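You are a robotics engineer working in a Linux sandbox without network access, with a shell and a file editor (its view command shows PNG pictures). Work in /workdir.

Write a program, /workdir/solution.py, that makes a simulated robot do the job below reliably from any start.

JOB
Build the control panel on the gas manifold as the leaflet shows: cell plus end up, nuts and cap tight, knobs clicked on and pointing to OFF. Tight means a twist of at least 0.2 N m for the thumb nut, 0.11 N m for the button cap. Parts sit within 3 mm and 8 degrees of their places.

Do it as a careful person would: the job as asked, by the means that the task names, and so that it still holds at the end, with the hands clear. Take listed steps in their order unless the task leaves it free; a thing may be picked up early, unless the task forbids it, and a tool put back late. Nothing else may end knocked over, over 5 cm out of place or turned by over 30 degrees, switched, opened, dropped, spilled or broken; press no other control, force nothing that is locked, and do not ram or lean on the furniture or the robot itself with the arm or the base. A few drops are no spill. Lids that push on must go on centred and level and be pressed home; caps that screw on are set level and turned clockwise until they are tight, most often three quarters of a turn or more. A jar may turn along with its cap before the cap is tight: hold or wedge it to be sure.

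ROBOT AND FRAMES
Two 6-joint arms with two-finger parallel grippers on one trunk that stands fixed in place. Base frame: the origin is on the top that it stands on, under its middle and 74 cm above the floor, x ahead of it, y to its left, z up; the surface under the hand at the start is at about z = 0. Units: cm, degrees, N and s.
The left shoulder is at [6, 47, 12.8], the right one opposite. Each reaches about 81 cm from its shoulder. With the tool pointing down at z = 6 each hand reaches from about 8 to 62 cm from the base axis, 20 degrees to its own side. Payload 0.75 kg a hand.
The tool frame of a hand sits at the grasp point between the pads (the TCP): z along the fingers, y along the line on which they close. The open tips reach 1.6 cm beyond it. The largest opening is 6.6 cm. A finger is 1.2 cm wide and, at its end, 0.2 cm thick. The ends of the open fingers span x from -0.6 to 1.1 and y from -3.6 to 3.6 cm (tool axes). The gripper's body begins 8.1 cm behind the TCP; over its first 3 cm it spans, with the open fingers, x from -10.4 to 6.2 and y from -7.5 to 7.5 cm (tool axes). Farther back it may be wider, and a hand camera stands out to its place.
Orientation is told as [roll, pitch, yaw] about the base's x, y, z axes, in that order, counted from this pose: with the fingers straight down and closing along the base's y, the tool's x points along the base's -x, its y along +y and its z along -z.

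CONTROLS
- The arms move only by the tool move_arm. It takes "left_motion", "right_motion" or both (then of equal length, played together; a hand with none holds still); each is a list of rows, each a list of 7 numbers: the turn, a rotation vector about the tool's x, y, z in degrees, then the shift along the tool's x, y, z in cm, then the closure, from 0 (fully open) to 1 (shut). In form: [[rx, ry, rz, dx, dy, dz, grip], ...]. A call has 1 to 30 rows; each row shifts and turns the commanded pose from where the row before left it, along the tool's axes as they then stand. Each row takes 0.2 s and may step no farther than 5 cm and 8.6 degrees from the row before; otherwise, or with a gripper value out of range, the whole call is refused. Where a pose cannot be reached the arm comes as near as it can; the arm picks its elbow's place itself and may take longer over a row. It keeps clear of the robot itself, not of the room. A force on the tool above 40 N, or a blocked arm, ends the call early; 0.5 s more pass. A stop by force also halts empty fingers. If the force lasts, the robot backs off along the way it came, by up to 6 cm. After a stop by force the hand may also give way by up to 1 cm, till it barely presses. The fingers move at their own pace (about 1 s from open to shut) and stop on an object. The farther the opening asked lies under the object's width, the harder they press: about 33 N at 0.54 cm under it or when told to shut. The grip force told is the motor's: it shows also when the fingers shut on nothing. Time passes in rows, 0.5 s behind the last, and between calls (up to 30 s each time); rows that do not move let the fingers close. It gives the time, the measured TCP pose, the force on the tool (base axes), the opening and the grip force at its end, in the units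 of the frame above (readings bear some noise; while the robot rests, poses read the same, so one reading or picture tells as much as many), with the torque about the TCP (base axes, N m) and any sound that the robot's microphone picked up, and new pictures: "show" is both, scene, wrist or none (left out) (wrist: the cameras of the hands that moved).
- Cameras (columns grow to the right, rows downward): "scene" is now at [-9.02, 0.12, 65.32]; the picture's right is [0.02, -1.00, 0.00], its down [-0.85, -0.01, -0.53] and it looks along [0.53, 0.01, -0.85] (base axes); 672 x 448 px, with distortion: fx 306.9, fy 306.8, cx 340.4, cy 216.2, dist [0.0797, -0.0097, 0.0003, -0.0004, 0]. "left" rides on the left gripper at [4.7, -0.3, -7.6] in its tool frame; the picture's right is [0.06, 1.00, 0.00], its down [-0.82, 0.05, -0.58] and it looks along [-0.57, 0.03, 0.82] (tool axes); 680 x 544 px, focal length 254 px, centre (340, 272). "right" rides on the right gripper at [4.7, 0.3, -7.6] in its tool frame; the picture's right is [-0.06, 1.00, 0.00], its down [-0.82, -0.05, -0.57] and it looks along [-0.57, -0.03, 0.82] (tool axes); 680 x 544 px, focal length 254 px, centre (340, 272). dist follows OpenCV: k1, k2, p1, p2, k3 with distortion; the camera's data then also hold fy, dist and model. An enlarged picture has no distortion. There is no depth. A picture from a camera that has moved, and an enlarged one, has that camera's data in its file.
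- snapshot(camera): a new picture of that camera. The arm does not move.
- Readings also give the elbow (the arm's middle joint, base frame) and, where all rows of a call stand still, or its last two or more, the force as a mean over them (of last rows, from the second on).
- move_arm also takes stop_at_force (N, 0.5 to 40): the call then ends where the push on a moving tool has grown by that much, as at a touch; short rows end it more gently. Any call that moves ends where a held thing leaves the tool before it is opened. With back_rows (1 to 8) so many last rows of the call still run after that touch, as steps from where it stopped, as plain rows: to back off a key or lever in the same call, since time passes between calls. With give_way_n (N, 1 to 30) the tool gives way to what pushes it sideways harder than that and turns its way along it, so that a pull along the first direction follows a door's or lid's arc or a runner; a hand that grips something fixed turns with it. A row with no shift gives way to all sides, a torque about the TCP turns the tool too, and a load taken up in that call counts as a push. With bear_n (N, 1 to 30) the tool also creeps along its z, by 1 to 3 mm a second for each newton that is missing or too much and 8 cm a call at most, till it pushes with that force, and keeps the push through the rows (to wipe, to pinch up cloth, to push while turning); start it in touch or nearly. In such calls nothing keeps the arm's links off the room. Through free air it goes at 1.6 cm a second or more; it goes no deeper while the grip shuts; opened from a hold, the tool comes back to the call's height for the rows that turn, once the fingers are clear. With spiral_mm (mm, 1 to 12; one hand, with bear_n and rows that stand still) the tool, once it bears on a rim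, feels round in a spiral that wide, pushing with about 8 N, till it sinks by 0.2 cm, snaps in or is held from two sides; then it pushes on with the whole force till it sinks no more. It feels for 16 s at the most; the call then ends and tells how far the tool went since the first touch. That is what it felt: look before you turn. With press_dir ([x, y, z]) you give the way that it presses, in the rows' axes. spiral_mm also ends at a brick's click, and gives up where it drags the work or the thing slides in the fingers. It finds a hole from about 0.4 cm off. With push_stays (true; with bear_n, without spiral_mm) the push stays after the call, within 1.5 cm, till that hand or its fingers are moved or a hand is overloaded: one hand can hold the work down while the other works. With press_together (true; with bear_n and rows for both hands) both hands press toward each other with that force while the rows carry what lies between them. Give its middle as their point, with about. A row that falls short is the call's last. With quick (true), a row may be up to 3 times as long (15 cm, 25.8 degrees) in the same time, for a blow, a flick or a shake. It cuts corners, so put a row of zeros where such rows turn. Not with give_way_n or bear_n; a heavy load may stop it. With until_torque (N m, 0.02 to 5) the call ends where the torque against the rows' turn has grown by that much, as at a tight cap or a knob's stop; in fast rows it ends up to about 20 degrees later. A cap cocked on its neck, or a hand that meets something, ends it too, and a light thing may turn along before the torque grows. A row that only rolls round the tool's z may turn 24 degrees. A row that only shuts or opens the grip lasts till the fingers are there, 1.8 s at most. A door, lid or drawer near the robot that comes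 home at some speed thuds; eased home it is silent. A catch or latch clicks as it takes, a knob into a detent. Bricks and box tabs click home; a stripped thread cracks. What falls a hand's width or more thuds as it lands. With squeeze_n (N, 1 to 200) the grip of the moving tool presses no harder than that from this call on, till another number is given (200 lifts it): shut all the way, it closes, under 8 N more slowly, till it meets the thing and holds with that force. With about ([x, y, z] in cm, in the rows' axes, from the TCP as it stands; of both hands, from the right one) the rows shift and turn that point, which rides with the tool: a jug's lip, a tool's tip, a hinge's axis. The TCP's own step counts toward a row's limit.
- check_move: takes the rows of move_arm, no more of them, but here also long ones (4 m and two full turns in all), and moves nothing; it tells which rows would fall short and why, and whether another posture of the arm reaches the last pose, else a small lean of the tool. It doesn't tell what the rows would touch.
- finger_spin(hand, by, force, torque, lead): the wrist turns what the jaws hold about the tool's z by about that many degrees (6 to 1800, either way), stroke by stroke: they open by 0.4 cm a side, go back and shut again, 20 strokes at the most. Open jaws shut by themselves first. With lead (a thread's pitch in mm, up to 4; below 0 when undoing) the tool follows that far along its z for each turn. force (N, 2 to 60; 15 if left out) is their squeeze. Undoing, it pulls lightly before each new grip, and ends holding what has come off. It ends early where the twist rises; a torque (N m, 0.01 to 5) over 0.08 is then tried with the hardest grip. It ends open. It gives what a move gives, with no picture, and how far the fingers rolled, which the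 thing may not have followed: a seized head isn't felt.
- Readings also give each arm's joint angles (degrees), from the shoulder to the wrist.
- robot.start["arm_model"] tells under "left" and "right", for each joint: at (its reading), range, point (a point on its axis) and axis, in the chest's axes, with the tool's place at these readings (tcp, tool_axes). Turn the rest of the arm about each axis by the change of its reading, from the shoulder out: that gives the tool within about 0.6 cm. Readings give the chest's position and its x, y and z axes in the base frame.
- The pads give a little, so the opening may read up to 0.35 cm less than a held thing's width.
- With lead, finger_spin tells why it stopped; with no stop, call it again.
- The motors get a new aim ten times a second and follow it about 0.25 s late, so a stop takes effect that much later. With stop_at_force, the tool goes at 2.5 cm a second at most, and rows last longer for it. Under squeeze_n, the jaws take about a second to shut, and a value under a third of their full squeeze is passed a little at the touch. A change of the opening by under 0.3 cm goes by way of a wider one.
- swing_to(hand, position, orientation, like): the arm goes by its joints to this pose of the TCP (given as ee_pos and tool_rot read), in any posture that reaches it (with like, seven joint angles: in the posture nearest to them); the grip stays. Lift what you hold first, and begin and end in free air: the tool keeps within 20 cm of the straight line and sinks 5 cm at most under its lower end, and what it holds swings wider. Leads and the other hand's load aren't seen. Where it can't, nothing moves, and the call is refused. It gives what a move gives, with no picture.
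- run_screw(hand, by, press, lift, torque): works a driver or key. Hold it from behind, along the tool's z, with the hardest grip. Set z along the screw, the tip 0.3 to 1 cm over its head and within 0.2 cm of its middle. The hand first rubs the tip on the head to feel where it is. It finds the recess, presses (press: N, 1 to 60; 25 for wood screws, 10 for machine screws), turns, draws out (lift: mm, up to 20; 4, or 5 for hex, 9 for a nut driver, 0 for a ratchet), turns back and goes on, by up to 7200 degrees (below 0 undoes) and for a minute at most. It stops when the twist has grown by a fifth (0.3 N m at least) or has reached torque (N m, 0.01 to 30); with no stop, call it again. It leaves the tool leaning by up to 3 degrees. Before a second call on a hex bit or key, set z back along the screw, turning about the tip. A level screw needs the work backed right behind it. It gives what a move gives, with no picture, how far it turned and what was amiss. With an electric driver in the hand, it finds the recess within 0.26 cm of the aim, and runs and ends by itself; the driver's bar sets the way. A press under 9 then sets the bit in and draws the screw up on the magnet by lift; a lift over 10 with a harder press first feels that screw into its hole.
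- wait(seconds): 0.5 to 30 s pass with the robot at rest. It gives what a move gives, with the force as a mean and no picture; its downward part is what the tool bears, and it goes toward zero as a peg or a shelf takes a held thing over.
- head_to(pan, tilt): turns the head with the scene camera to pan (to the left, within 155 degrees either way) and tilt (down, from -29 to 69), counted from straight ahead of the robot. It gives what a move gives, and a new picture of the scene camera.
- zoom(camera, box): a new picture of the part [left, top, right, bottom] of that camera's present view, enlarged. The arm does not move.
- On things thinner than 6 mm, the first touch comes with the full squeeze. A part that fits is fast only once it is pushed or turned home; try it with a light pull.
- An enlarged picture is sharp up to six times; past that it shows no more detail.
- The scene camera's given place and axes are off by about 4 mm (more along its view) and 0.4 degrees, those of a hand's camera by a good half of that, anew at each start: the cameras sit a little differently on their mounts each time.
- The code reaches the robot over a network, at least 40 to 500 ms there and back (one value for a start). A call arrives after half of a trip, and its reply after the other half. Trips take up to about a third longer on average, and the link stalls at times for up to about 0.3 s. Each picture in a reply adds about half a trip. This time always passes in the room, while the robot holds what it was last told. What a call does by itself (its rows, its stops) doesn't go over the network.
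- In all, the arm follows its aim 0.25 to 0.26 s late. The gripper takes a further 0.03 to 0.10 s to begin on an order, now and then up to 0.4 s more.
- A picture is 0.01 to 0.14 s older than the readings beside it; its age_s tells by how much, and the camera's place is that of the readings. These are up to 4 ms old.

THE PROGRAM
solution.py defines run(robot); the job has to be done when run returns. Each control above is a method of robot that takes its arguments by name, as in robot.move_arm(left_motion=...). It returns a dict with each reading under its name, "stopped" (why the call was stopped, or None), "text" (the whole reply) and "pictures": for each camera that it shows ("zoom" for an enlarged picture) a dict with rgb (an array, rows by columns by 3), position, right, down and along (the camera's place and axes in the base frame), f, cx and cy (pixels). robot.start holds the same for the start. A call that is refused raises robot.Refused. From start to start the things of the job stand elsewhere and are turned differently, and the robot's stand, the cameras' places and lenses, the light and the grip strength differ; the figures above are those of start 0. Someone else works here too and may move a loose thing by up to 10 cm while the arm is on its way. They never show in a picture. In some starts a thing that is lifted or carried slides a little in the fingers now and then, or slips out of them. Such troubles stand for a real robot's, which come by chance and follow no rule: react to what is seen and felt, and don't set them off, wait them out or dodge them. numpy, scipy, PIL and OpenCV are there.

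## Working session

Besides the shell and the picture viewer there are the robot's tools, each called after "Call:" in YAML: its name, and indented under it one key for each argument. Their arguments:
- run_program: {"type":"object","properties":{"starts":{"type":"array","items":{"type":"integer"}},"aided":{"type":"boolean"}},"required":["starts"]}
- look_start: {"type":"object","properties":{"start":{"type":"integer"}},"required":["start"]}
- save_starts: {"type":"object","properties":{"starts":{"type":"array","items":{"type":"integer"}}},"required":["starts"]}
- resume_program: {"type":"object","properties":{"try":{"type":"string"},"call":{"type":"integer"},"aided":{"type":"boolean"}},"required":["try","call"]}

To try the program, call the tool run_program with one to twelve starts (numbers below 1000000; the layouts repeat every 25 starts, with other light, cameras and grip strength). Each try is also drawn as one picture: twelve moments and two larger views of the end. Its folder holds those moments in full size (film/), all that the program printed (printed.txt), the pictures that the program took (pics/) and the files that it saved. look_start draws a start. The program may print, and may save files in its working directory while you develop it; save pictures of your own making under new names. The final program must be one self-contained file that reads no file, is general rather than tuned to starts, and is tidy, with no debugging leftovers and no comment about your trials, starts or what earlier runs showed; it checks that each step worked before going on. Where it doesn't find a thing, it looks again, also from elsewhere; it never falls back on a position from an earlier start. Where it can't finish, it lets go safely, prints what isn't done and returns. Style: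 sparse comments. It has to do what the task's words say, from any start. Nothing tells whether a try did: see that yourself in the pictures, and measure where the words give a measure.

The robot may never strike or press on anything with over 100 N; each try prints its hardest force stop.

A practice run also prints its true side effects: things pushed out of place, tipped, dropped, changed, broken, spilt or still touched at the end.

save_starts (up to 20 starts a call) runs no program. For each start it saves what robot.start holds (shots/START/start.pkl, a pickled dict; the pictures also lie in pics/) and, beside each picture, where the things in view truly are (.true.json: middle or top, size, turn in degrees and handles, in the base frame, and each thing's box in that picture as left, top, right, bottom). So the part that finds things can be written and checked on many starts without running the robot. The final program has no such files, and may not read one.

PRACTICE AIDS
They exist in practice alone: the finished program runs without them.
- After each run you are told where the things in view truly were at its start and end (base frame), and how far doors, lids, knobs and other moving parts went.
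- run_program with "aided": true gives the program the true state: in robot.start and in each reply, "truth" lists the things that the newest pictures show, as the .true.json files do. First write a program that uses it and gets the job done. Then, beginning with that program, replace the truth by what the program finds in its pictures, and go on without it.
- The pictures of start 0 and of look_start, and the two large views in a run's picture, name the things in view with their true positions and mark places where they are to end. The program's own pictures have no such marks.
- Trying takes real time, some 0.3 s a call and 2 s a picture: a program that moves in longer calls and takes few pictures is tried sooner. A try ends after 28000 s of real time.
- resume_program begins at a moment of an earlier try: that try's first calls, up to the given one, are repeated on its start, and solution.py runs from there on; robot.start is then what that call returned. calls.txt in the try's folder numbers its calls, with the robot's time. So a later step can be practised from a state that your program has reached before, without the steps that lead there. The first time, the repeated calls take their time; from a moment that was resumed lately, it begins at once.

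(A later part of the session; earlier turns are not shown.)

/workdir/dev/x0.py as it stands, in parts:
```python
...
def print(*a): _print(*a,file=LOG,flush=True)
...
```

```bash
cd /workdir/dev; cat p8_plan.py
```

```text
# ---------------------------------------------------------------- planning

STOPS = ((22, 0), (28, 22), (28, -22))


class Terrain:
    """The heights of all that stands on the table, widened by several margins."""

    CELL, CORNER, SIZE = 0.2, np.array([-20.0, -90.0]), np.array([560, 900])
    MARGINS = (0.2, 0.4, 0.8, 1.4)

    def __init__(self, items, base=None):
        self.height = np.zeros(self.SIZE, np.float32) if base is None else base.height.copy()
        for shape, T in items:
            P = apply(T, shape.cloud(0.2))
            np.maximum.at(self.height, self.cells(P), P[:, 2])
        sizes = [2 * round(m / self.CELL) + 1 for m in self.MARGINS]
        self.maps = [cv2.dilate(self.height, cv2.getStructuringElement(cv2.MORPH_ELLIPSE, (k, k))) for k in sizes]

    def cells(self, P):
        ij = np.clip(((P[..., :2] - self.CORNER) / self.CELL).astype(int), 0, self.SIZE - 1)
        return ij[..., 0], ij[..., 1]

    def room(self, poses, points, above):
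        """For each pose, the widest margin that keeps the points free, or zero."""
        found = []
        for chunk in np.array_split(poses, len(poses) // 500 + 1):
            P = apply_each(chunk, points)
            cells, z = self.cells(P), P[..., 2] - above
            found.append(np.max([m * (z >= H[cells]).all(1) for m, H in zip(self.MARGINS, self.maps)], 0))
        return np.concatenate(found)

    def hit(self, eye, ray):
        """Where a sight line comes close over something."""
        P = eye + np.outer(np.arange(8, 150, 0.3), ray)
        return P[np.argmax(P[:, 2] < self.maps[1][self.cells(P)] + 1)]

    def free_spot(self, near, radius):
        free = ndimage.distance_transform_edt(self.height < 0.1) * self.CELL
        P = (np.moveaxis(np.indices(self.SIZE), 0, -1) + 0.5) * self.CELL + self.CORNER
        cost = norm(P - near, axis=-1) - 5 * np.minimum(free, radius) + 100 * (P[..., 0] < 8)
        return P.reshape(-1, 2)[cost.argmin()]


@functools.cache
def finger_points(width):
    z, x0, x1, y0, y1 = np.array(FINGER_LEVELS)[::-1].T
    points = []
    for level in (1.6, 1.2, 0.7, 0.1, -0.6, -1.3, -2.1, -2.9, -4, -5.2, -6.6):
        xs = np.linspace(np.interp(level, z, x0), np.interp(level, z, x1), 3 if level > 0 else 5)
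        points += [(x, s * (width / 2 + np.interp(level, z, y)), level) for x in xs for y in (y0, y1) for s in (1, -1)]
    return np.array(points)


class Grasp:
    """The tool's pose in a part's frame, the width there, the opening on the way in and the room that the hand needs."""

    def __init__(self, T, width, makeshift=0, tight=False):
        self.T, self.width, self.makeshift = T, width, makeshift + tight
        self.opening = min(OPEN, width + (0.8 if tight else 1.3))
        self.span, self.leeway = self.opening - 0.5 * tight, 0.3 if tight else 0.5


def grasps_for(thing, makeshifts, tight=False):
    """The grasps on a part; those for a tight spot are more finely spaced and open less."""
    level = heading(thing.T[2]) if abs(thing.T[2, 2]) < 0.95 else 0
    offset = 0 if thing.kind in (NUT, CAP) else 0.15
    yaws, leans = np.arange(0, 360, 5 if tight else 15), np.arange(0, 360, 3.75 if tight else 7.5)
    found = []
    for grip in thing.kind.grips:
        if grip.makeshift and not makeshifts:
            continue
        lines = turn(np.outer(level + yaws, Z)) @ Y if grip.axis is None else (grip.axis, -grip.axis)
        for y in lines:
            for z in turn(np.outer(leans, y)) @ (X if grip.axis is Z else -Z):
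                x = np.cross(y, z)
                across = FINGER_LEVELS[0][2 if x[2] < 0 else 1] if grip.by_corner else offset
                T = pose(grip.centre - (1.6 - grip.depth) * z - across * x, np.c_[x, y, z])
                found.append(Grasp(T, grip.width, grip.makeshift, tight))
    return found


def strain(side, tools):
    """How awkward each pose is for the arm, both as it is and lifted; infinite where it is out of reach."""
    total = 0
    for lift in (0, 4):
        q = inverse(side, shifted(tools, lift * Z))
        margin = np.minimum(q - LOWER, UPPER - q) - (2, 2, 3, 4, 4, 12)
        total = total + np.where(margin.min(-1) > 0, 0, np.inf) + 0.6 * (np.clip(1 - margin / 18, 0, 1) ** 2).sum(-1)
        total += np.clip((36 - q[:, 2]) / 14, 0, 1)
    palm, tips = (norm(apply_each(tools, points)[..., :2] - shoulder(side)[:2], axis=-1).min(1)
                  for points in (PALM.cloud(4.0), finger_points(4.5)[:12]))
    total += np.interp(palm, (9.5, 10.5, 12), (9, 1, 0)) + np.interp(tips, (11, 12.4, 13), (20, 2, 0))
    return total + 0.1 * (q[..., 5] / 100) ** 2


def grasp_costs(terrain, T, grasps, lean_cost):
    """The cost of each grasp on a part at T, for the left and the right hand."""
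    tools = T @ np.array([g.T for g in grasps])
    lean = np.degrees(np.arccos(np.clip(-tools[:, 2, 2], -1, 1)))
    costs = np.full((2, len(grasps)), np.inf)
    able = np.flatnonzero((lean < 58) & (np.abs(tools[:, 2, 1]) < 0.6))
    if len(able):
        costs[:, able] = [strain(side, tools[able]) for side in ('left', 'right')]
    costs += lean_cost * (lean / 30) ** 2 + 20 * tools[:, 2, 1] ** 2
    spans, leeways = np.array([(g.span, g.leeway) for g in grasps]).T
    for span in set(spans):
        able = np.flatnonzero(np.isfinite(costs).any(0) & (spans == span))
        if len(able):
            room = terrain.room(tools[able], finger_points(span), 0.15)
            palm = terrain.room(tools[able], PALM.cloud(2.0), 0.5)
            free = (room > 0) & (palm > leeways[able])
            costs[:, able] += np.where(free, 0.8 / room.clip(0.1) + 1.5 / palm.clip(0.1) - 1.6, np.inf)
    return costs


def table_poses(terrain, thing, places):
    """Poses for the part in free spots near the places: upright, as it lies, and on its side if it is upside down."""
    kind, rests = thing.kind, [np.eye(4)]
    if not thing.upright:
        rests.append(kind.laid(thing.T[:3, :3]))
    if thing.T[2, 2] < -0.3:
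        rests += [kind.rests[-1] @ flat_pose(0, 0, 0, spin) for spin in range(0, 360, 90)]
    spots = [terrain.free_spot(near, kind.radius + 5) for near in places]
    return [flat_pose(*spot, 0, yaw) @ rest for spot in spots for rest in rests for yaw in range(0, 360, 30)]


class Leg:
    """A leg of a part's way: which hand takes it how, and its stop on the table, or None if it goes to a goal."""

    def __init__(self, hand, grasp, stop):
        self.hand, self.grasp, self.stop = hand, grasp, stop


def aversion(tools, vain_picks):
    """A cost, for either hand, on the tool poses that are like those tried in vain."""
    costs = np.zeros((2, len(tools)))
    for hand, T in vain_picks:
        angles = np.degrees(Rotation.from_matrix(tools[:, :3, :3] @ T[:3, :3].T).magnitude())
        costs[hand] += (norm(tools[:, :3, 3] - T[:3, 3], axis=1) < 3) * np.interp(angles, (0, 10, 35, 40), (3.5, 2.2, 2.2, 0.7))
    return costs


def pick_costs(terrain, thing, grasps):
    lying = shifted(thing.T, max(0, -thing.floor) * Z)
    makeshift = np.array([grasp.makeshift for grasp in grasps])
    if thing.kind is VALVE and makeshift.any():
        terrain = Terrain([(Shape(NOZZLE), shifted(lying, -0.15 * Z))], terrain)
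    return grasp_costs(terrain, lying, grasps, 0.5) + 2 * makeshift


def plan(terrain, thing, goals, lean_cost, vain_picks, direct=True, makeshifts=False):
    """The first leg of the best way to one of the goals, by way of the table if need be; None if there is none."""
    makeshifts = makeshifts or len(vain_picks) > 2
    grasps = grasps_for(thing, makeshifts)
    if makeshifts and (pick_costs(terrain, thing, grasps) < 8).sum() < 10:
        tight = grasps_for(thing, True, tight=True)
        grasps += [tight[i] for i in np.argsort(pick_costs(terrain, thing, tight).min(0))[:60]]
    makeshift = np.array([grasp.makeshift for grasp in grasps])
    start = pick_costs(terrain, thing, grasps) + aversion(thing.T @ np.array([grasp.T for grasp in grasps]), vain_picks)
    options, detour = [], 5.0
    if np.isfinite(start).any():
        end = np.min([grasp_costs(terrain, T, grasps, lean_cost) for T in goals], 0) + np.where(makeshift, np.inf, 0)
        options = [(start + end, None)] * direct
        if (not direct or (start + end).min() > detour) and thing.kind is not FASCIA:
            stops = table_poses(terrain, thing, STOPS)
            costs = np.array([grasp_costs(terrain, T, grasps, 0.5) for T in stops])
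            to_go = (costs + end).min((1, 2))
            for _ in range(2):
                onward = (costs + 2 * makeshift + (detour + to_go)[:, None, None]).min(0)
                to_go = np.minimum(to_go, (costs + onward).min((1, 2)))
            options += [(start + cost + detour + rest, T) for cost, rest, T in zip(costs, to_go, stops)]
    costs, stop = min(options, key=lambda option: option[0].min(), default=(start, None))
    if not np.isfinite(costs.min()):
        return None if makeshifts else plan(terrain, thing, goals, lean_cost, vain_picks, direct, True)
    hand, index = np.unravel_index(costs.argmin(), costs.shape)
    return Leg(hand, grasps[index], stop)
```

```bash
cd /workdir/runs; grep -v "  step " 037_start130/log.txt | grep -n -B8 -A10 -i "TROUBLE" | cut -c1-220 | head -60; echo ------; grep -v "  step " 037_start216/log.txt | head -60 | cut -c1-220
```

```text
203- 936.9 #097 site 0.69 [ 0.12 -0.02  0.06  0.19  0.33  0.09]
204- 936.9 #098 fitted dial ring 0.9 [ 0.07 -0.08 -0.07 -0.25 -0.25  0.  ]
205-ck 627
206- 936.9     PLAN dial ring left [25.11 38.31  0.6 ] 1.0 -> None width 4.8 lean 15
207- 944.2 #099 look dial ring 1.6 [-0.03  0.47 -0.06 -0.   -0.   -0.  ]
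208- 948.0 #100 look dial ring 1.55 [ 0.03  0.    0.   -0.    0.    0.01]
209-       call 640 move_arm {'squeeze_n': 200} {'stopped': 'stopped in row 1 (left hand): the force on the tool passed its limit at 49 N (the readings are from after the stop); the commanded pose is now the measured one
210- 957.2     grip [-0.16 -0.46 -0.08] 6.19 0.0 [ 2.8 -0.1  5.3]
211: 957.2     TROUBLE the grip missed the dial ring 
212-   LOOSE [('knob', 27, 27, 1.9), ('knob', 51, 34, 1.8), ('cap', 25, -46, 1.8), ('knob', 15, 26, 1.8), ('knob', 34, 23, 1.8), ('cell', 44, 4, 1.6), ('ring', 49, 26, 1.5)]
213- 966.2 #101 scene
214- 990.2 #102 locate dial ring 1.65 [25.16 38.81  0.63] [ 0.01 -0.    1.  ] -0.0
215- 990.2 #103 locate dial ring 1.65 [25.16 38.81  0.63] [ 0.01 -0.    1.  ] -0.0
216- 990.2 #104 locate dial ring 1.65 [25.16 38.81  0.63] [ 0.01 -0.    1.  ] -0.0
217-ck 658
218- 990.2     PLAN dial ring left [25.16 38.81  0.63] 1.0 -> None width 4.8 lean 15
219-1001.6 #105 look dial ring 1.52 [ 0.04  0.05 -0.09  0.    0.   -0.39]
220-1004.7 #106 look dial ring 1.58 [ 0.01 -0.02  0.02  0.    0.   -1.4 ]
221-1014.8     grip [-0.1  -0.19 -0.13] 4.58 32.7 [-2.6  1.9 11.4]
------
  43.9     calibrated left True 7 [-0.96 -0.01  0.11  1.51  0.58 -1.5 ]
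  84.2     calibrated right True 7 [ 0.45  0.5  -0.18 -1.57  1.76 -1.44]
   LOOSE [('fascia', 29, 3, 1.6), ('nut', 48, -8, 2.0), ('nut', 20, -33, 1.9), ('knob', 51, 26, 1.9), ('knob', 45, 37, 1.9), ('knob', 48, 4, 1.9), ('cap', 51, -33, 1.8), ('knob', 17, 16, 1.8), ('cell', 34, -41, 1.7), ('v
ck 45
  93.8     PLAN valve right [ 45.63 -40.72   2.6 ] 1.0 -> None width 2.4 lean 0
 119.8 #001 look valve 1.65 [ 0.05  0.16 -0.17  0.    0.   -0.01]
 124.7 #002 look valve 1.63 [-0.03 -0.04 -0.03 -0.   -0.   -0.16]
 128.4     grip [0.08 0.05 0.06] 2.32 29.4 [0.9 0.  6.6]
 129.9 #003 hand 0.95 [ 0.02  0.03 -0.   -0.72 -0.2   0.14] 2.32
 136.2 #004 hand 0.95 [-0.01 -0.   -0.    0.08 -0.2  -0.12] 2.32
 136.2 #005 site 0.92 [ 0.08  0.06 -0.05  0.01 -0.07  0.1 ]
 143.1 #006 hand 0.94 [ 0.01 -0.   -0.01  0.01  0.11  0.05] 2.32
 143.1     hover [-0.01  0.04 -0.04 -0.03 -0.34  0.19] [0.  0.3 0.4]
 157.3     lowered [ 0.07  0.06  0.65  0.33  0.14 -0.13] [-1.5 -2.9 11. ] 12 5
 157.3 #007 hand 0.94 [ 0.    0.    0.01 -0.03  0.24  0.03] 2.32
       call 75 move_arm {'bear_n': 10, 'spiral_mm': 3} {'stopped': 'stopped in row 2 (right hand): it sank and bears again, or is held from two sides; the commanded pose is now the measured one', 'the right tool went sin
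 169.5     lowered [ 0.07  0.02 -0.17  1.66 -0.45 -0.25] [-3.8 -5.  11.5] 5 0
 169.5 #008 hand 0.95 [-0.01 -0.03 -0.03  0.87 -0.16 -0.22] 2.32
 169.5     inserted valve [ 0.07 -0.01 -0.15  0.79 -0.6  -0.03] []
 175.8     relaxed -0.15 [ 0.07 -0.01 -0.14  0.89 -0.7  -0.03] [0.7 0.3 2.6]
 178.9 #009 site 0.89 [ 0.   -0.01 -0.1  -0.09  0.1   0.  ]
 178.9 #010 fitted valve 0.93 [ 0.03  0.07 -0.05  0.11  0.49  0.05]
ck 90
 178.9     PLAN valve right [ 67.06 -23.12   2.6 ] 1.0 -> (array([17.9,  0.9,  0. ]), np.float64(1.0)) width 3.15 lean 41
 193.3 #011 look valve 1.75 [ 0.22 -0.05 -0.18 -0.   -0.    0.  ]
 198.4 #012 look valve 1.72 [-0.06 -0.03  0.02  0.    0.   -0.56]
 208.2     grip [0.32 0.06 0.17] 0.0 21.7 [ 3.8  1.5 -1. ]
 208.2     TROUBLE the grip missed the valve 
   LOOSE [('fascia', 29, 3, 1.6), ('nut', 48, -8, 1.9), ('nut', 20, -33, 1.9), ('knob', 51, 26, 1.9), ('knob', 48, 4, 1.9), ('knob', 45, 37, 1.9), ('cap', 51, -33, 1.9), ('knob', 17, 16, 1.8), ('cell', 34, -41, 1.7), ('r
 216.9 #013 scene
ck 112
 216.9     PLAN valve right [ 12.37 -23.04   2.6 ] 1.0 -> None width 2.4 lean 15
 242.6 #014 look valve 1.74 [-0.17  0.27 -0.13  0.   -0.    0.12]
 247.1 #015 look valve 1.75 [-0.   -0.08 -0.    0.    0.    0.04]
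 252.0     grip [-0.01 -0.06 -0.21] 2.32 28.9 [-1.1  2.2  6.4]
 253.5 #016 hand 0.85 [-0.2  -0.02  0.03  0.18 -2.92  0.27] 2.32
 259.8 #017 hand 0.86 [ 0.19  0.01 -0.09 -0.13  2.58 -0.03] 2.32
 259.8 #018 site 0.81 [-0.19  0.07 -0.09 -0.   -0.06  0.16]
 266.2 #019 hand 0.89 [ 0.01  0.01  0.01 -0.08  0.21 -0.16] 2.32
 266.2     hover [-0.09  0.04  0.07  0.29  0.16  0.05] [1.4 1.5 0. ]
 279.6     lowered [ 0.28  0.32  0.71  0.74 -0.79  0.33] [-0.6  1.1 13.7] 10 2
 279.6 #020 hand 0.82 [-0.17 -0.01  0.03  0.15 -2.4  -0.01] 2.32
       call 142 move_arm {'bear_n': 10, 'spiral_mm': 3} {'stopped': 'stopped in row 2 (right hand): it sank and bears again, or is held from two sides; the commanded pose is now the measured one', 'the right tool went si
 290.6     lowered [ 0.02  0.02 -0.26  2.08  0.77  0.6 ] [-4.7 -5.  10.5] 4 0
 290.6 #021 hand 0.86 [ 0.04  0.02 -0.14 -0.7  -0.83  0.21] 2.32
 290.6     inserted valve [ 0.02 -0.   -0.12  1.47  1.59  0.19] []
 295.9     relaxed -0.12 [ 0.01 -0.01 -0.1   1.65  1.39  0.37] [-1.2 -2.7 -0.1]
 299.0 #022 site 0.64 [-0.13  0.03 -0.06 -0.03  0.02  0.17]
 299.0 #023 fitted valve 0.95 [-0.02  0.06 -0.22  0.19  0.63  0.36]
ck 155
 299.0     PLAN valve right [ 48.41 -14.78   2.6 ] 1.0 -> (array([17.9,  0.9,  0. ]), np.float64(1.0)) width 2.4 lean 0
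 308.4 #024 look valve 1.67 [ 0.09  0.08 -0.23  0.    0.    0.67]
 313.3 #025 look valve 1.69 [-0.03 -0.04  0.01  0.   -0.    0.01]
 317.0     grip [ 0.03  0.04 -0.05] 2.32 29.1 [1.5 0.9 6.4]
 318.6 #026 hand 0.9 [ 0.    0.01  0.01 -0.22 -0.27  0.06] 2.32
 324.5 #027 hand 0.9 [ 0.    0.01  0.   -0.12  0.09 -0.07] 2.32
 330.8     lowered [-0.04 -0.03 -0.19 -0.27  0.2   0.36] [-0.9  0.2  5.8] 4 0
 341.5 #028 look valve 1.72 [ 0.03  0.05 -0.22  0.    0.    0.4 ]
ck 183
 348.8     PLAN valve left [17.88  0.92  2.38] 1.0 -> None width 2.4 lean 0
```

```bash
cd /workdir/runs; grep -h " grip " 037_*/log.txt 031_*/log.txt | head -5; python3 - <<'E'
import glob,re,numpy as np
R=[]
for f in glob.glob('/workdir/runs/03[017]_*/log.txt'):
    last=None
    for l in open(f):
        if ' PLAN ' in l: last=l
        if ' grip ' in l and 'TROUBLE' not in l:
            n=[float(x) for x in re.findall(r'-?\d+\.\d*',l.split(' grip ')[1])]
            R.append((n,f,last))
print(len(R))
A=np.array([r[0] for r in R if len(r[0])==8])
print(np.percentile(A,[1,5,50,95,99],axis=0).round(2))
for n,f,last in R:
    if len(n)==8 and (n[7]>10 or abs(n[2])>0.28 or np.hypot(n[0],n[1])>0.3): print(f.split('/')[-2],n,last.split('PLAN')[1][:110].strip())
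E
```

```text
 132.0     grip [ 0.01 -0.04 -0.16] 2.32 32.7 [-0.2 -0.1  1.9]
 196.4     grip [0.03 0.05 0.01] 2.32 33.5 [ 0.3 -1.8  8.6]
 264.9     grip [ 0.08 -0.16  0.1 ] 2.32 33.2 [-0.1 -1.   6.6]
 331.0     grip [ 0.27  0.02 -0.32] 2.32 33.3 [-1.   3.7  0.7]
 408.2     grip [0.01 0.03 0.03] 5.97 32.8 [0.1 0.2 6.8]
710
[[-0.2  -0.15 -0.32  1.25 21.81 -3.4  -4.29 -0.8 ]
 [-0.13 -0.1  -0.21  1.27 23.04 -1.9  -2.6  -0.4 ]
 [ 0.    0.   -0.08  3.08 32.6   0.1  -0.1   4.  ]
 [ 0.11  0.09  0.11  5.95 33.4   2.65  2.5   8.85]
 [ 0.21  0.13  0.17  5.98 33.6   4.79  4.3  11.8 ]]
037_start241 [0.09, -0.01, -0.3, 2.48, 26.1, -5.0, -4.5, 0.3] thumb nut right [47.89 -7.59  0.85] 1.0 -> None width 2.5 lean 0
037_start132 [0.21, -0.07, -0.38, 5.97, 28.4, -1.6, -1.0, 4.8] fascia right [16.97 -1.06  0.9 ] 1.0 -> None width 6.0 lean 0
037_start137 [0.06, 0.05, 0.04, 4.57, 33.3, 0.7, 0.6, 13.4] dial ring left [23.45 34.58  0.6 ] 1.0 -> None width 4.8 lean 0
037_start127 [0.27, 0.02, -0.32, 2.32, 33.3, -1.0, 3.7, 0.7] valve left [ 25.15 -16.11   2.6 ] 1.0 -> None width 2.4 lean 30
037_start127 [-0.02, -0.03, -0.11, 4.64, 33.3, -0.6, 2.6, 11.3] dial ring left [ 3.32 24.8   0.6 ] 1.0 -> None width 4.8 lean 0
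037_start134 [0.07, 0.03, 0.04, 5.98, 33.1, -0.8, 0.7, 12.3] fascia right [14.33 -5.85  0.9 ] 1.0 -> None width 6.0 lean 0
031_start112 [-0.06, -0.02, -0.38, 3.43, 28.1, 2.1, -2.2, 9.6] knob left [46.26  9.07  1.3 ] 1.0 -> None width 3.5 lean 0
031_start111 [-0.03, -0.04, -0.0, 3.45, 22.3, -0.9, 1.0, 10.1] knob left [43.12 19.95  1.3 ] 1.0 -> None width 3.5 lean 0
037_start216 [0.32, 0.06, 0.17, 0.0, 21.7, 3.8, 1.5, -1.0] valve right [ 67.06 -23.12   2.6 ] 1.0 -> (array([17.9,  0.9,  0. ]), np.float64(1.0)) width 3.15 lean 41
030_start79 [0.02, 0.0, -0.0, 4.56, 27.6, -0.5, 0.5, 11.8] dial ring left [10.91 29.18  0.6 ] 1.0 -> None cost 0.1 width 4.8 lean 0
030_start79 [0.06, 0.04, 0.01, 3.4, 27.5, 2.1, 0.4, 13.2] knob left [47.07 17.98  1.3 ] 1.0 -> None cost 0.1 width 3.5 lean 0
030_start66 [0.14, -0.09, 0.46, 2.44, 33.4, 5.1, 4.6, 0.1] thumb nut right [48.13 -7.66  0.85] 1.0 -> None cost 1.4 width 2.5 lean 0
030_start66 [0.04, 0.03, -0.02, 4.58, 32.6, -0.2, 2.1, 11.5] dial ring left [ 8.17 24.67  0.6 ] 1.0 -> None cost 0.5 width 4.8 lean 7
030_start56 [0.01, 0.01, 0.02, 4.65, 28.0, -0.8, -0.2, 11.8] dial ring left [12.62 31.49  0.6 ] 1.0 -> None cost 0.3 width 4.8 lean 8
030_start56 [0.01, -0.05, 0.01, 4.68, 27.8, -1.2, -0.6, 10.4] dial ring left [42.14 27.58  0.6 ] 1.0 -> None cost 0.2 width 4.8 lean 8
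030_start56 [-0.31, 0.0, -0.02, 1.26, 28.6, 0.3, -1.5, 1.5] cell right [12.12 -6.94  2.5 ] 1.0 -> None cost 0.1 width 1.42 lean 0
037_start139 [-0.01, -0.12, -0.35, 3.43, 33.1, -1.4, 1.6, 2.0] knob left [42.59 22.17  1.3 ] 1.0 -> None width 3.5 lean 0
030_start67 [-0.08, 0.03, -0.06, 3.46, 22.3, 0.4, -0.7, 10.3] knob left [25.15 44.83  1.3 ] 1.0 -> None cost 0.2 width 3.5 lean 0
030_start58 [0.48, 0.18, -0.12, 2.39, 32.9, -3.4, -0.8, 1.0] thumb nut right [ 60.4  -24.92   0.85] 1.0 -> (array([ 27.7, -17.9,   0. ]), np.float64(1.0)) cost 8.8 width
030_start69 [-0.01, 0.01, -0.36, 2.33, 24.5, 0.9, -1.9, 7.8] valve left [25.87 -2.16  2.6 ] 1.0 -> None cost 0.7 width 2.4 lean 0
030_start69 [0.01, -0.02, -0.06, 5.97, 24.5, -0.4, -0.3, 11.2] fascia left [13.73 -1.45  0.9 ] 1.0 -> None cost 0.3 width 6.0 lean 0
031_start107 [-0.21, 0.02, -0.42, 2.33, 26.2, -3.7, -5.4, 0.4] valve right [48.3   0.86  2.6 ] 1.0 -> None width 2.4 lean 23
031_start107 [0.01, 0.02, -0.32, 2.33, 25.8, -0.1, 2.2, 2.0] valve left [27.39  3.6   2.35] 1.0 -> None width 2.4 lean 0
031_start107 [-0.01, -0.02, -0.13, 2.98, 25.9, -0.1, -1.4, 11.2] button cap right [ 27.99 -18.05   0.89] 1.0 -> None width 3.15 lean 0
031_start103 [-0.09, 0.02, -0.3, 2.39, 32.8, 0.8, 0.1, 5.1] thumb nut right [39.08 -3.43  0.85] 1.0 -> None width 2.5 lean 0
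031_start104 [0.08, 0.0, -0.06, 4.62, 28.7, -0.5, 2.5, 18.2] dial ring left [11.03 29.18  0.6 ] 1.0 -> None width 4.8 lean 0
031_start101 [0.01, 0.03, -0.1, 4.58, 33.1, -1.0, 0.1, 12.3] dial ring left [39.4  56.84  0.6 ] 1.0 -> None width 4.8 lean 0
030_start57 [-0.1, 0.04, -0.13, 3.56, 32.7, -1.4, 1.3, 12.2] knob left [35.79 31.97  1.3 ] 1.0 -> None cost 1.0 width 3.5 lean 15
031_start100 [0.09, -0.02, 0.04, 3.42, 29.0, 0.0, 0.4, 12.2] knob left [45.   45.48  1.3 ] 1.0 -> None width 3.5 lean 0
030_start59 [-0.05, -0.06, -0.36, 1.27, 32.9, -0.6, -1.1, 2.3] cell right [ 49.62 -16.35   2.5 ] 1.0 -> None cost 0.1 width 1.42 lean 0
037_start130 [-0.16, -0.46, -0.08, 6.19, 0.0, 2.8, -0.1, 5.3] dial ring left [25.11 38.31  0.6 ] 1.0 -> None width 4.8 lean 15
037_start130 [-0.1, -0.19, -0.13, 4.58, 32.7, -2.6, 1.9, 11.4] dial ring left [25.16 38.81  0.63] 1.0 -> None width 4.8 lean 15
```

```bash
cd /workdir; grep -n '#' solution.py | cut -c1-170; grep -n 'print(' solution.py; grep -n -i -E 'open\(|pickle|load\(|import |truth|debug|traceback' solution.py; python3 - <<'E'
import ast
t=ast.parse(open('/workdir/solution.py').read())
for n in ast.walk(t):
    if isinstance(n,(ast.FunctionDef,ast.ClassDef,ast.Module)) and ast.get_docstring(n): print(getattr(n,'name','mod'),'|',ast.get_docstring(n)[:150].replace('\n',' '))
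E
```

```text
18:# ---------------------------------------------------------------- geometry
90:# ---------------------------------------------------------------- shapes
297:# ---------------------------------------------------------------- the parts
298:# The manifold's frame lies on the mat under its middle, x to the rear (OFF), y to the gas inlet.
446:# ---------------------------------------------------------------- fitting shapes to pictures
663:# ---------------------------------------------------------------- kinematics
664:# Joints: waist, shoulder, elbow, forearm roll, wrist pitch, wrist roll.
720:# ---------------------------------------------------------------- an arm
994:# ---------------------------------------------------------------- calibration
1049:# ---------------------------------------------------------------- finding things
1222:# ---------------------------------------------------------------- planning
1401:# ---------------------------------------------------------------- the bench
1415:        self.setbacks = (Trouble, robot.Refused, ValueError)  # a fit may break down on a bad picture
1471:    # ------------------------------------------------------------ looking
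1657:    # ------------------------------------------------------------ taking and putting down
1687:            squared = thing.kind is VALVE and abs(arm.width - 2.33) < 0.15  # its body has spun flat against the pads
1771:# ---------------------------------------------------------------- the job
1753:                print(f'Setback while putting down: {trouble}.')
2037:                    print(f'Setback: {trouble}.')
2049:                print(f'Setback while withdrawing: {trouble}.')
2051:        print('Not fitted: ' + ', '.join(left) + '.' if left else 'The panel is built.')
5:import contextlib
6:import copy
7:import functools
8:import itertools
9:import re
11:import cv2
12:import numpy as np
13:from scipy import ndimage
14:from scipy.optimize import least_squares
15:from scipy.spatial import ConvexHull
16:from scipy.spatial.transform import Rotation
1698:    def costs_for_load(self, arm, poses, lean_cost):
1727:        if stop is None or not np.isfinite(self.costs_for_load(arm, [stop], 0.5)[0]):
1730:            costs = self.costs_for_load(arm, stops, 0.5) + [0.03 * norm(T[:2, 3] - arm.tool[:2, 3]) for T in stops]
1855:            if np.isinf(self.costs_for_load(arm, [shifted(self.manifold @ site, max(0, step.floor) * Z)], 0)[0]):
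1903:        costs = self.costs_for_load(arm, goals, min(step.lean_cost, 20))
mod | Builds the burner panel: valves, fascia, thumb nuts, dial rings, knobs, cell and button cap.  Lengths are in cm, angles in degrees, poses are 4 x 4 ma
nudged | T shifted by v[:3] and turned about its own origin by v[3:], both in the outer axes.
gap | The nudge that takes B to A.
swing | The shortest rotation that takes direction a to b.
tool_axes | Fingers down, camera looking along yaw; lean swings the fingertips forward.
blocks | Which sight lines from P to the eye pass through the convex body N x <= b.
Prism | An upright convex prism; its edges may be rounded.
Lathe | A convex turned body from (radius, height) pairs; a bore makes it a cup open at the top.
Hull | The convex body around some corners; it hides things but shows no edges.
Mark | A hole's rim or a painted outline on a face that looks up (or down).
Wire | A straight edge.
Shape | Bodies and other shapes, each alone or as a pair with its pose.
Grip | A way to hold a part: the point between the pads, their line (None: any across z), the width, the tips' depth.  A makeshift grip serves only to move t
Kind | A kind of part, upright on its frame's origin, with x along its nozzle or pointer.
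Thing | A part and its pose; it is `studied` if that was found from several sides.
Step | A step of the leaflet.  Heights count from the part's place: at `hover` it is still clear, at `entry` it meets its guides, under `home` it is in, and 
View | A picture with its camera's pose; `blind` marks the pixels that the robot covers.
Fit | A fitted pose, the share of its edges that were found, and the information on its nudge.
edge_scores | How well the shape's edges lie on the picture's at each pose; all poses are near the first.
refine | Pulls the shape's edges onto those in the views; spread is the doubt on each part of a nudge.
grid | T itself, then nudges of it on a grid.
joint_frames | The frame after each joint, then the tool's.
inverse | Joint angles, elbow up, for one pose or many; the elbow reads zero where a pose is out of reach.
jacobian | The tool's shift (cm) and turn (radians) for a radian at each joint.
fingers | Both fingers in the tool's frame, from their height, x span and y span at some levels.
friction_band | How far each joint's aim must lie from its angle to move it back, and forth, against weight and friction.
Trouble | A step did not go as planned.
Arm | Moves a hand in true poses, making up for the joints' offsets and friction.
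enlarge | An enlarged picture about `height` cm high around a point given in the camera's frame.
Calibration | Finds the joints' offsets, the hand cameras' places and the manifold's pose from sightings.
agreement | How well the part's colour fills its outline and ends there, from -1 to 1.
read_pointer | The knob's pose, turned to where its white line is.
settle | Fits a part near T; reach is in cm.
identify | The best fit of a part among guesses of its pose, each of which may be `span` off.
seeds | Places on the table where the picture shows a patch of the part's colour and size.
find_parts | All parts of these kinds that lie on the table in the views, the clearest first.
patches | The pixels at the middle of the largest unexplained patches of the part's colour and size.
attitudes | Rotations about 15 degrees apart, with so many spins about z for each direction of z.
best_shift | The best match of the part's edges in all views among shifts of T, with its score.
coloured | How surely all views show the part's colour at the points; blur is in cm.
rough_poses | Scored guesses of a part's pose near a point.
find_anyhow | A part that lies in any way near a point, or sits in one of the places, from views of several sides.
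Terrain | The heights of all that stands on the table, widened by several margins.
Grasp | The tool's pose in a part's frame, the width there, the opening on the way in and the room that the hand needs.
grasps_for | The grasps on a part; those for a tight spot are more finely spaced and open less.
strain | How awkward each pose is for the arm, both as it is and lifted; infinite where it is out of reach.
grasp_costs | The cost of each grasp on a part at T, for the left and the right hand.
table_poses | Poses for the part in free spots near the places: upright, as it lies, and on its side if it is upside down.
Leg | A leg of a part's way: which hand takes it how, and its stop on the table, or None if it goes to a goal.
aversion | A cost, for either hand, on the tool poses that are like those tried in vain.
plan | The first leg of the best way to one of the goals, by way of the table if need be; None if there is none.
Bench | What stands where, and the ways to look at it, take it and put it down.
edges | Points, tangents and weights of the edges seen from the eye.
skins | For each body, points on its surface about a step apart.
laid | The pose in which the part, turned by R, touches the table under its middle.
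seen_from | The same view with its poses told in another frame.
edges | The shape's edge samples that this view shows, in the shape's frame.
sample | The image's values where the points appear, and zero outside it.
nearest_edges | The offset of the likeliest edge along each normal, and how clear it is (0 to 1).
known | Marks the pixels that show the robot or other known things.
colours | Soft masks of the parts' colours, judged against the mat's.
edge_maps | Soft maps of where edges of eight directions lie.
play | Plays rows that lead to a joint aim. Returns why they ended early, or None.
roll | Turns the wrist alone, by about `pace` degrees a row.
set_aim | Renews the knowledge of the commanded pose, which drifts; the hand must be in free air.
follow | Leads the joints along a path of angles, each aim ahead of its joint by the friction band.
straight | True joint angles along the line from A to B, where it is within reach.
path | Joint angles, a row apart, for straight moves through the goals that ease in and out.
raised | T lifted, and drawn in toward the shoulder, or away from it, as far as that takes.
miss | How far the given point of the tool, and its attitude, are from the goal.
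rates | The nudge of a point of the tool for a degree at each joint.
creep | A short straight step, along with a sideways and spinning correction by the wrist alone.
trim | Closes in on the goal, with as few of the big, sticky joints as will do, and at last with none.
step | A small change of the joints' angles; joints that are not asked to move keep their aim.
relax | Eases off till hardly any force is left, so that the hand stays put when it lets go.
shoot | A picture from the hand, enlarged to about `size` cm around a point if one is given.
room | For each pose, the widest margin that keeps the points free, or zero.
hit | Where a sight line comes close over something.
travel | Goes up, across and down, as low as is safe.
scene_view | A picture from the head, enlarged to about `size` cm around a point if one is given.
set_up | Finds the manifold and the furniture, and calibrates both arms on the manifold.
survey | Finds the loose parts from the head; those that it misses stay where they were last seen.
look_round | Brings a hand in turn to poses that look at the point from well apart, and yields its arm.
locate | Studies a spot from several sides, and gives the part that lies there, if any.
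leads | Spots where a lost part may lie, the likeliest first.
look_again | Corrects a loose part's pose and tells whether it is there; afresh, it may rest in any way near its place.
look_in_hand | Corrects the held part's pose in the tool's frame.
grip | Takes hold of the part. Gives False if it lies otherwise than was planned for.
costs_for_load | What it costs the hand to bring the held part to each of the poses.
lower | Lowers the held part in steps till it bears, strays or is `floor` over the place, steering it down to `steer_to`.
set_down | Puts the held part on the table: at the stop, or else where that is easiest.
free_hand | Puts down what the hand still holds, and lifts it clear.
touch_down | Lowers the held part just as it is held: onto a free spot if it can, else onto whatever is under it.
sites | The step's open places, turned in all the ways that the part may sit.
site_under | The open place that a part at T sits on, at most so high over it, or None.
in_the_way | Whether the part lies on the manifold, or the finished panel would leave no good way to take it.
next_leg | The part to move next and the way: first any that is in the way, last any that hems in the one needed.
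sight_site | A view of a place on the manifold, with a part at T in or over it, and the fit of that place.
sight_mouth | Fits the cell's place anew from the tube's mouth, right under the held cell.
line_up | Brings the held part close over its place, and gives the place as seen.
height_over | The held part's height over its place; infinite if it is off to the side or askew.
press_home | Lowers the held part into its place, and tells whether it went in.
insert | Puts the held part into the open place that suits the hand best; gives that place, and the same as seen.
tighten | Screws the held part down stroke by stroke, and tightens it with the hardest grip.
wrench | Turns on in small steps, and gives the twist that was borne; the wrist's friction shows in it.
check_fitted | Makes sure that the part sits in its place: from where the hand is, or else from other sides.
advance | Takes a part one leg on its way.
get_ready | Frees the hands and takes stock.
```

```bash
cd /workdir; sed -n '/^    def locate/,/^    def leads/p;/^    def lower/,/^    def let_go/p;/^    def build/,$p' solution.py; ls runs | sed 's/.*_start//' | sort -n | uniq | tr '\n' ' '; df -h /workdir | tail -1
```

```text
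    def locate(self, kind, point):
        """Studies a spot from several sides, and gives the part that lies there, if any."""
        size = 2 * kind.radius + 11
        views = [self.hand_view(arm, point, size) for arm in self.look_round(point, max(20, size / 1.7), 3)]
        if not views:
            return None
        places = [self.manifold @ T for step in STEPS if step.kind is kind for T in step.places]
        thing = find_anyhow(views, kind, point, [T for T in places if norm((T[:3, 3] - point)[:2]) < 4.5])
        known = [other.middle for other in self.loose + self.phantoms]
        known += [apply(self.manifold, other.middle) for other in self.fitted if other.kind is kind]
        if thing.score < 1.1 or any(max(norm(way[:2]), way[2]) < 0.9 for way in thing.middle - np.reshape(known, (-1, 3))):
            return None
        self.loose.append(thing)
        return thing

    def leads(self, kind):
    def lower(self, arm, place, steer_to, floor, force):
        """Lowers the held part in steps till it bears, strays or is `floor` over the place, steering it down to `steer_to`."""
        first, pauses = gap(place, arm.tool @ arm.load.T), 0
        for _ in range(45):
            miss = gap(place, arm.tool @ arm.load.T)
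            if -miss[2] < floor or arm.force[2] > force or norm((miss - first)[:2]) > 0.7:
                break
            steering = -miss[2] > steer_to and arm.force[2] < 3.3
            pause = steering and -miss[2] < steer_to + 0.45 and norm(miss[:2]) > 0.05 and pauses < 5
            pauses += pause
            arm.creep(-0.25 * Z * (not pause), 0.75 * miss * (1, 1, 0, 0, 0, 1) * steering, arm.load.T[:3, 3])

    def let_go(self, arm):
    def build(self):
        ready = False
        for step in STEPS:
            self.tries = 0
            while left := len(self.open_places(step)):
                if self.tries >= TRIES_PER_PART + 2 * (step is STEPS[0]):
                    return
                try:
                    if not ready:
                        self.get_ready()
                    ready = True
                    self.advance(step)
                except self.setbacks as trouble:
                    print(f'Setback: {trouble}.')
                    ready = False
                self.tries += 1
                if len(self.open_places(step)) < left:
                    self.tries, self.picks = 0, []

    def finish(self):
        for _ in range(3):
            try:
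                self.withdraw()
                break
            except self.setbacks as trouble:
                print(f'Setback while withdrawing: {trouble}.')
        left = [f'{len(self.open_places(step))} x {step.kind.name}' for step in STEPS if self.open_places(step)]
        print('Not fitted: ' + ', '.join(left) + '.' if left else 'The panel is built.')


def run(robot):
    job = Job(robot)
    job.build()
    job.finish()
0 1 2 3 4 5 6 7 8 9 10 11 12 13 14 15 16 17 18 19 25 26 27 28 29 30 33 35 36 37 38 39 40 41 43 44 50 52 53 54 55 56 57 58 59 60 61 65 66 67 69 79 91 100 101 103 104 106 107 111 112 113 114 116 118 127 130 131 132 133 134 135 137 139 140 141 166 191 216 241 /dev/vda        252G   47G   35G  58% /
```

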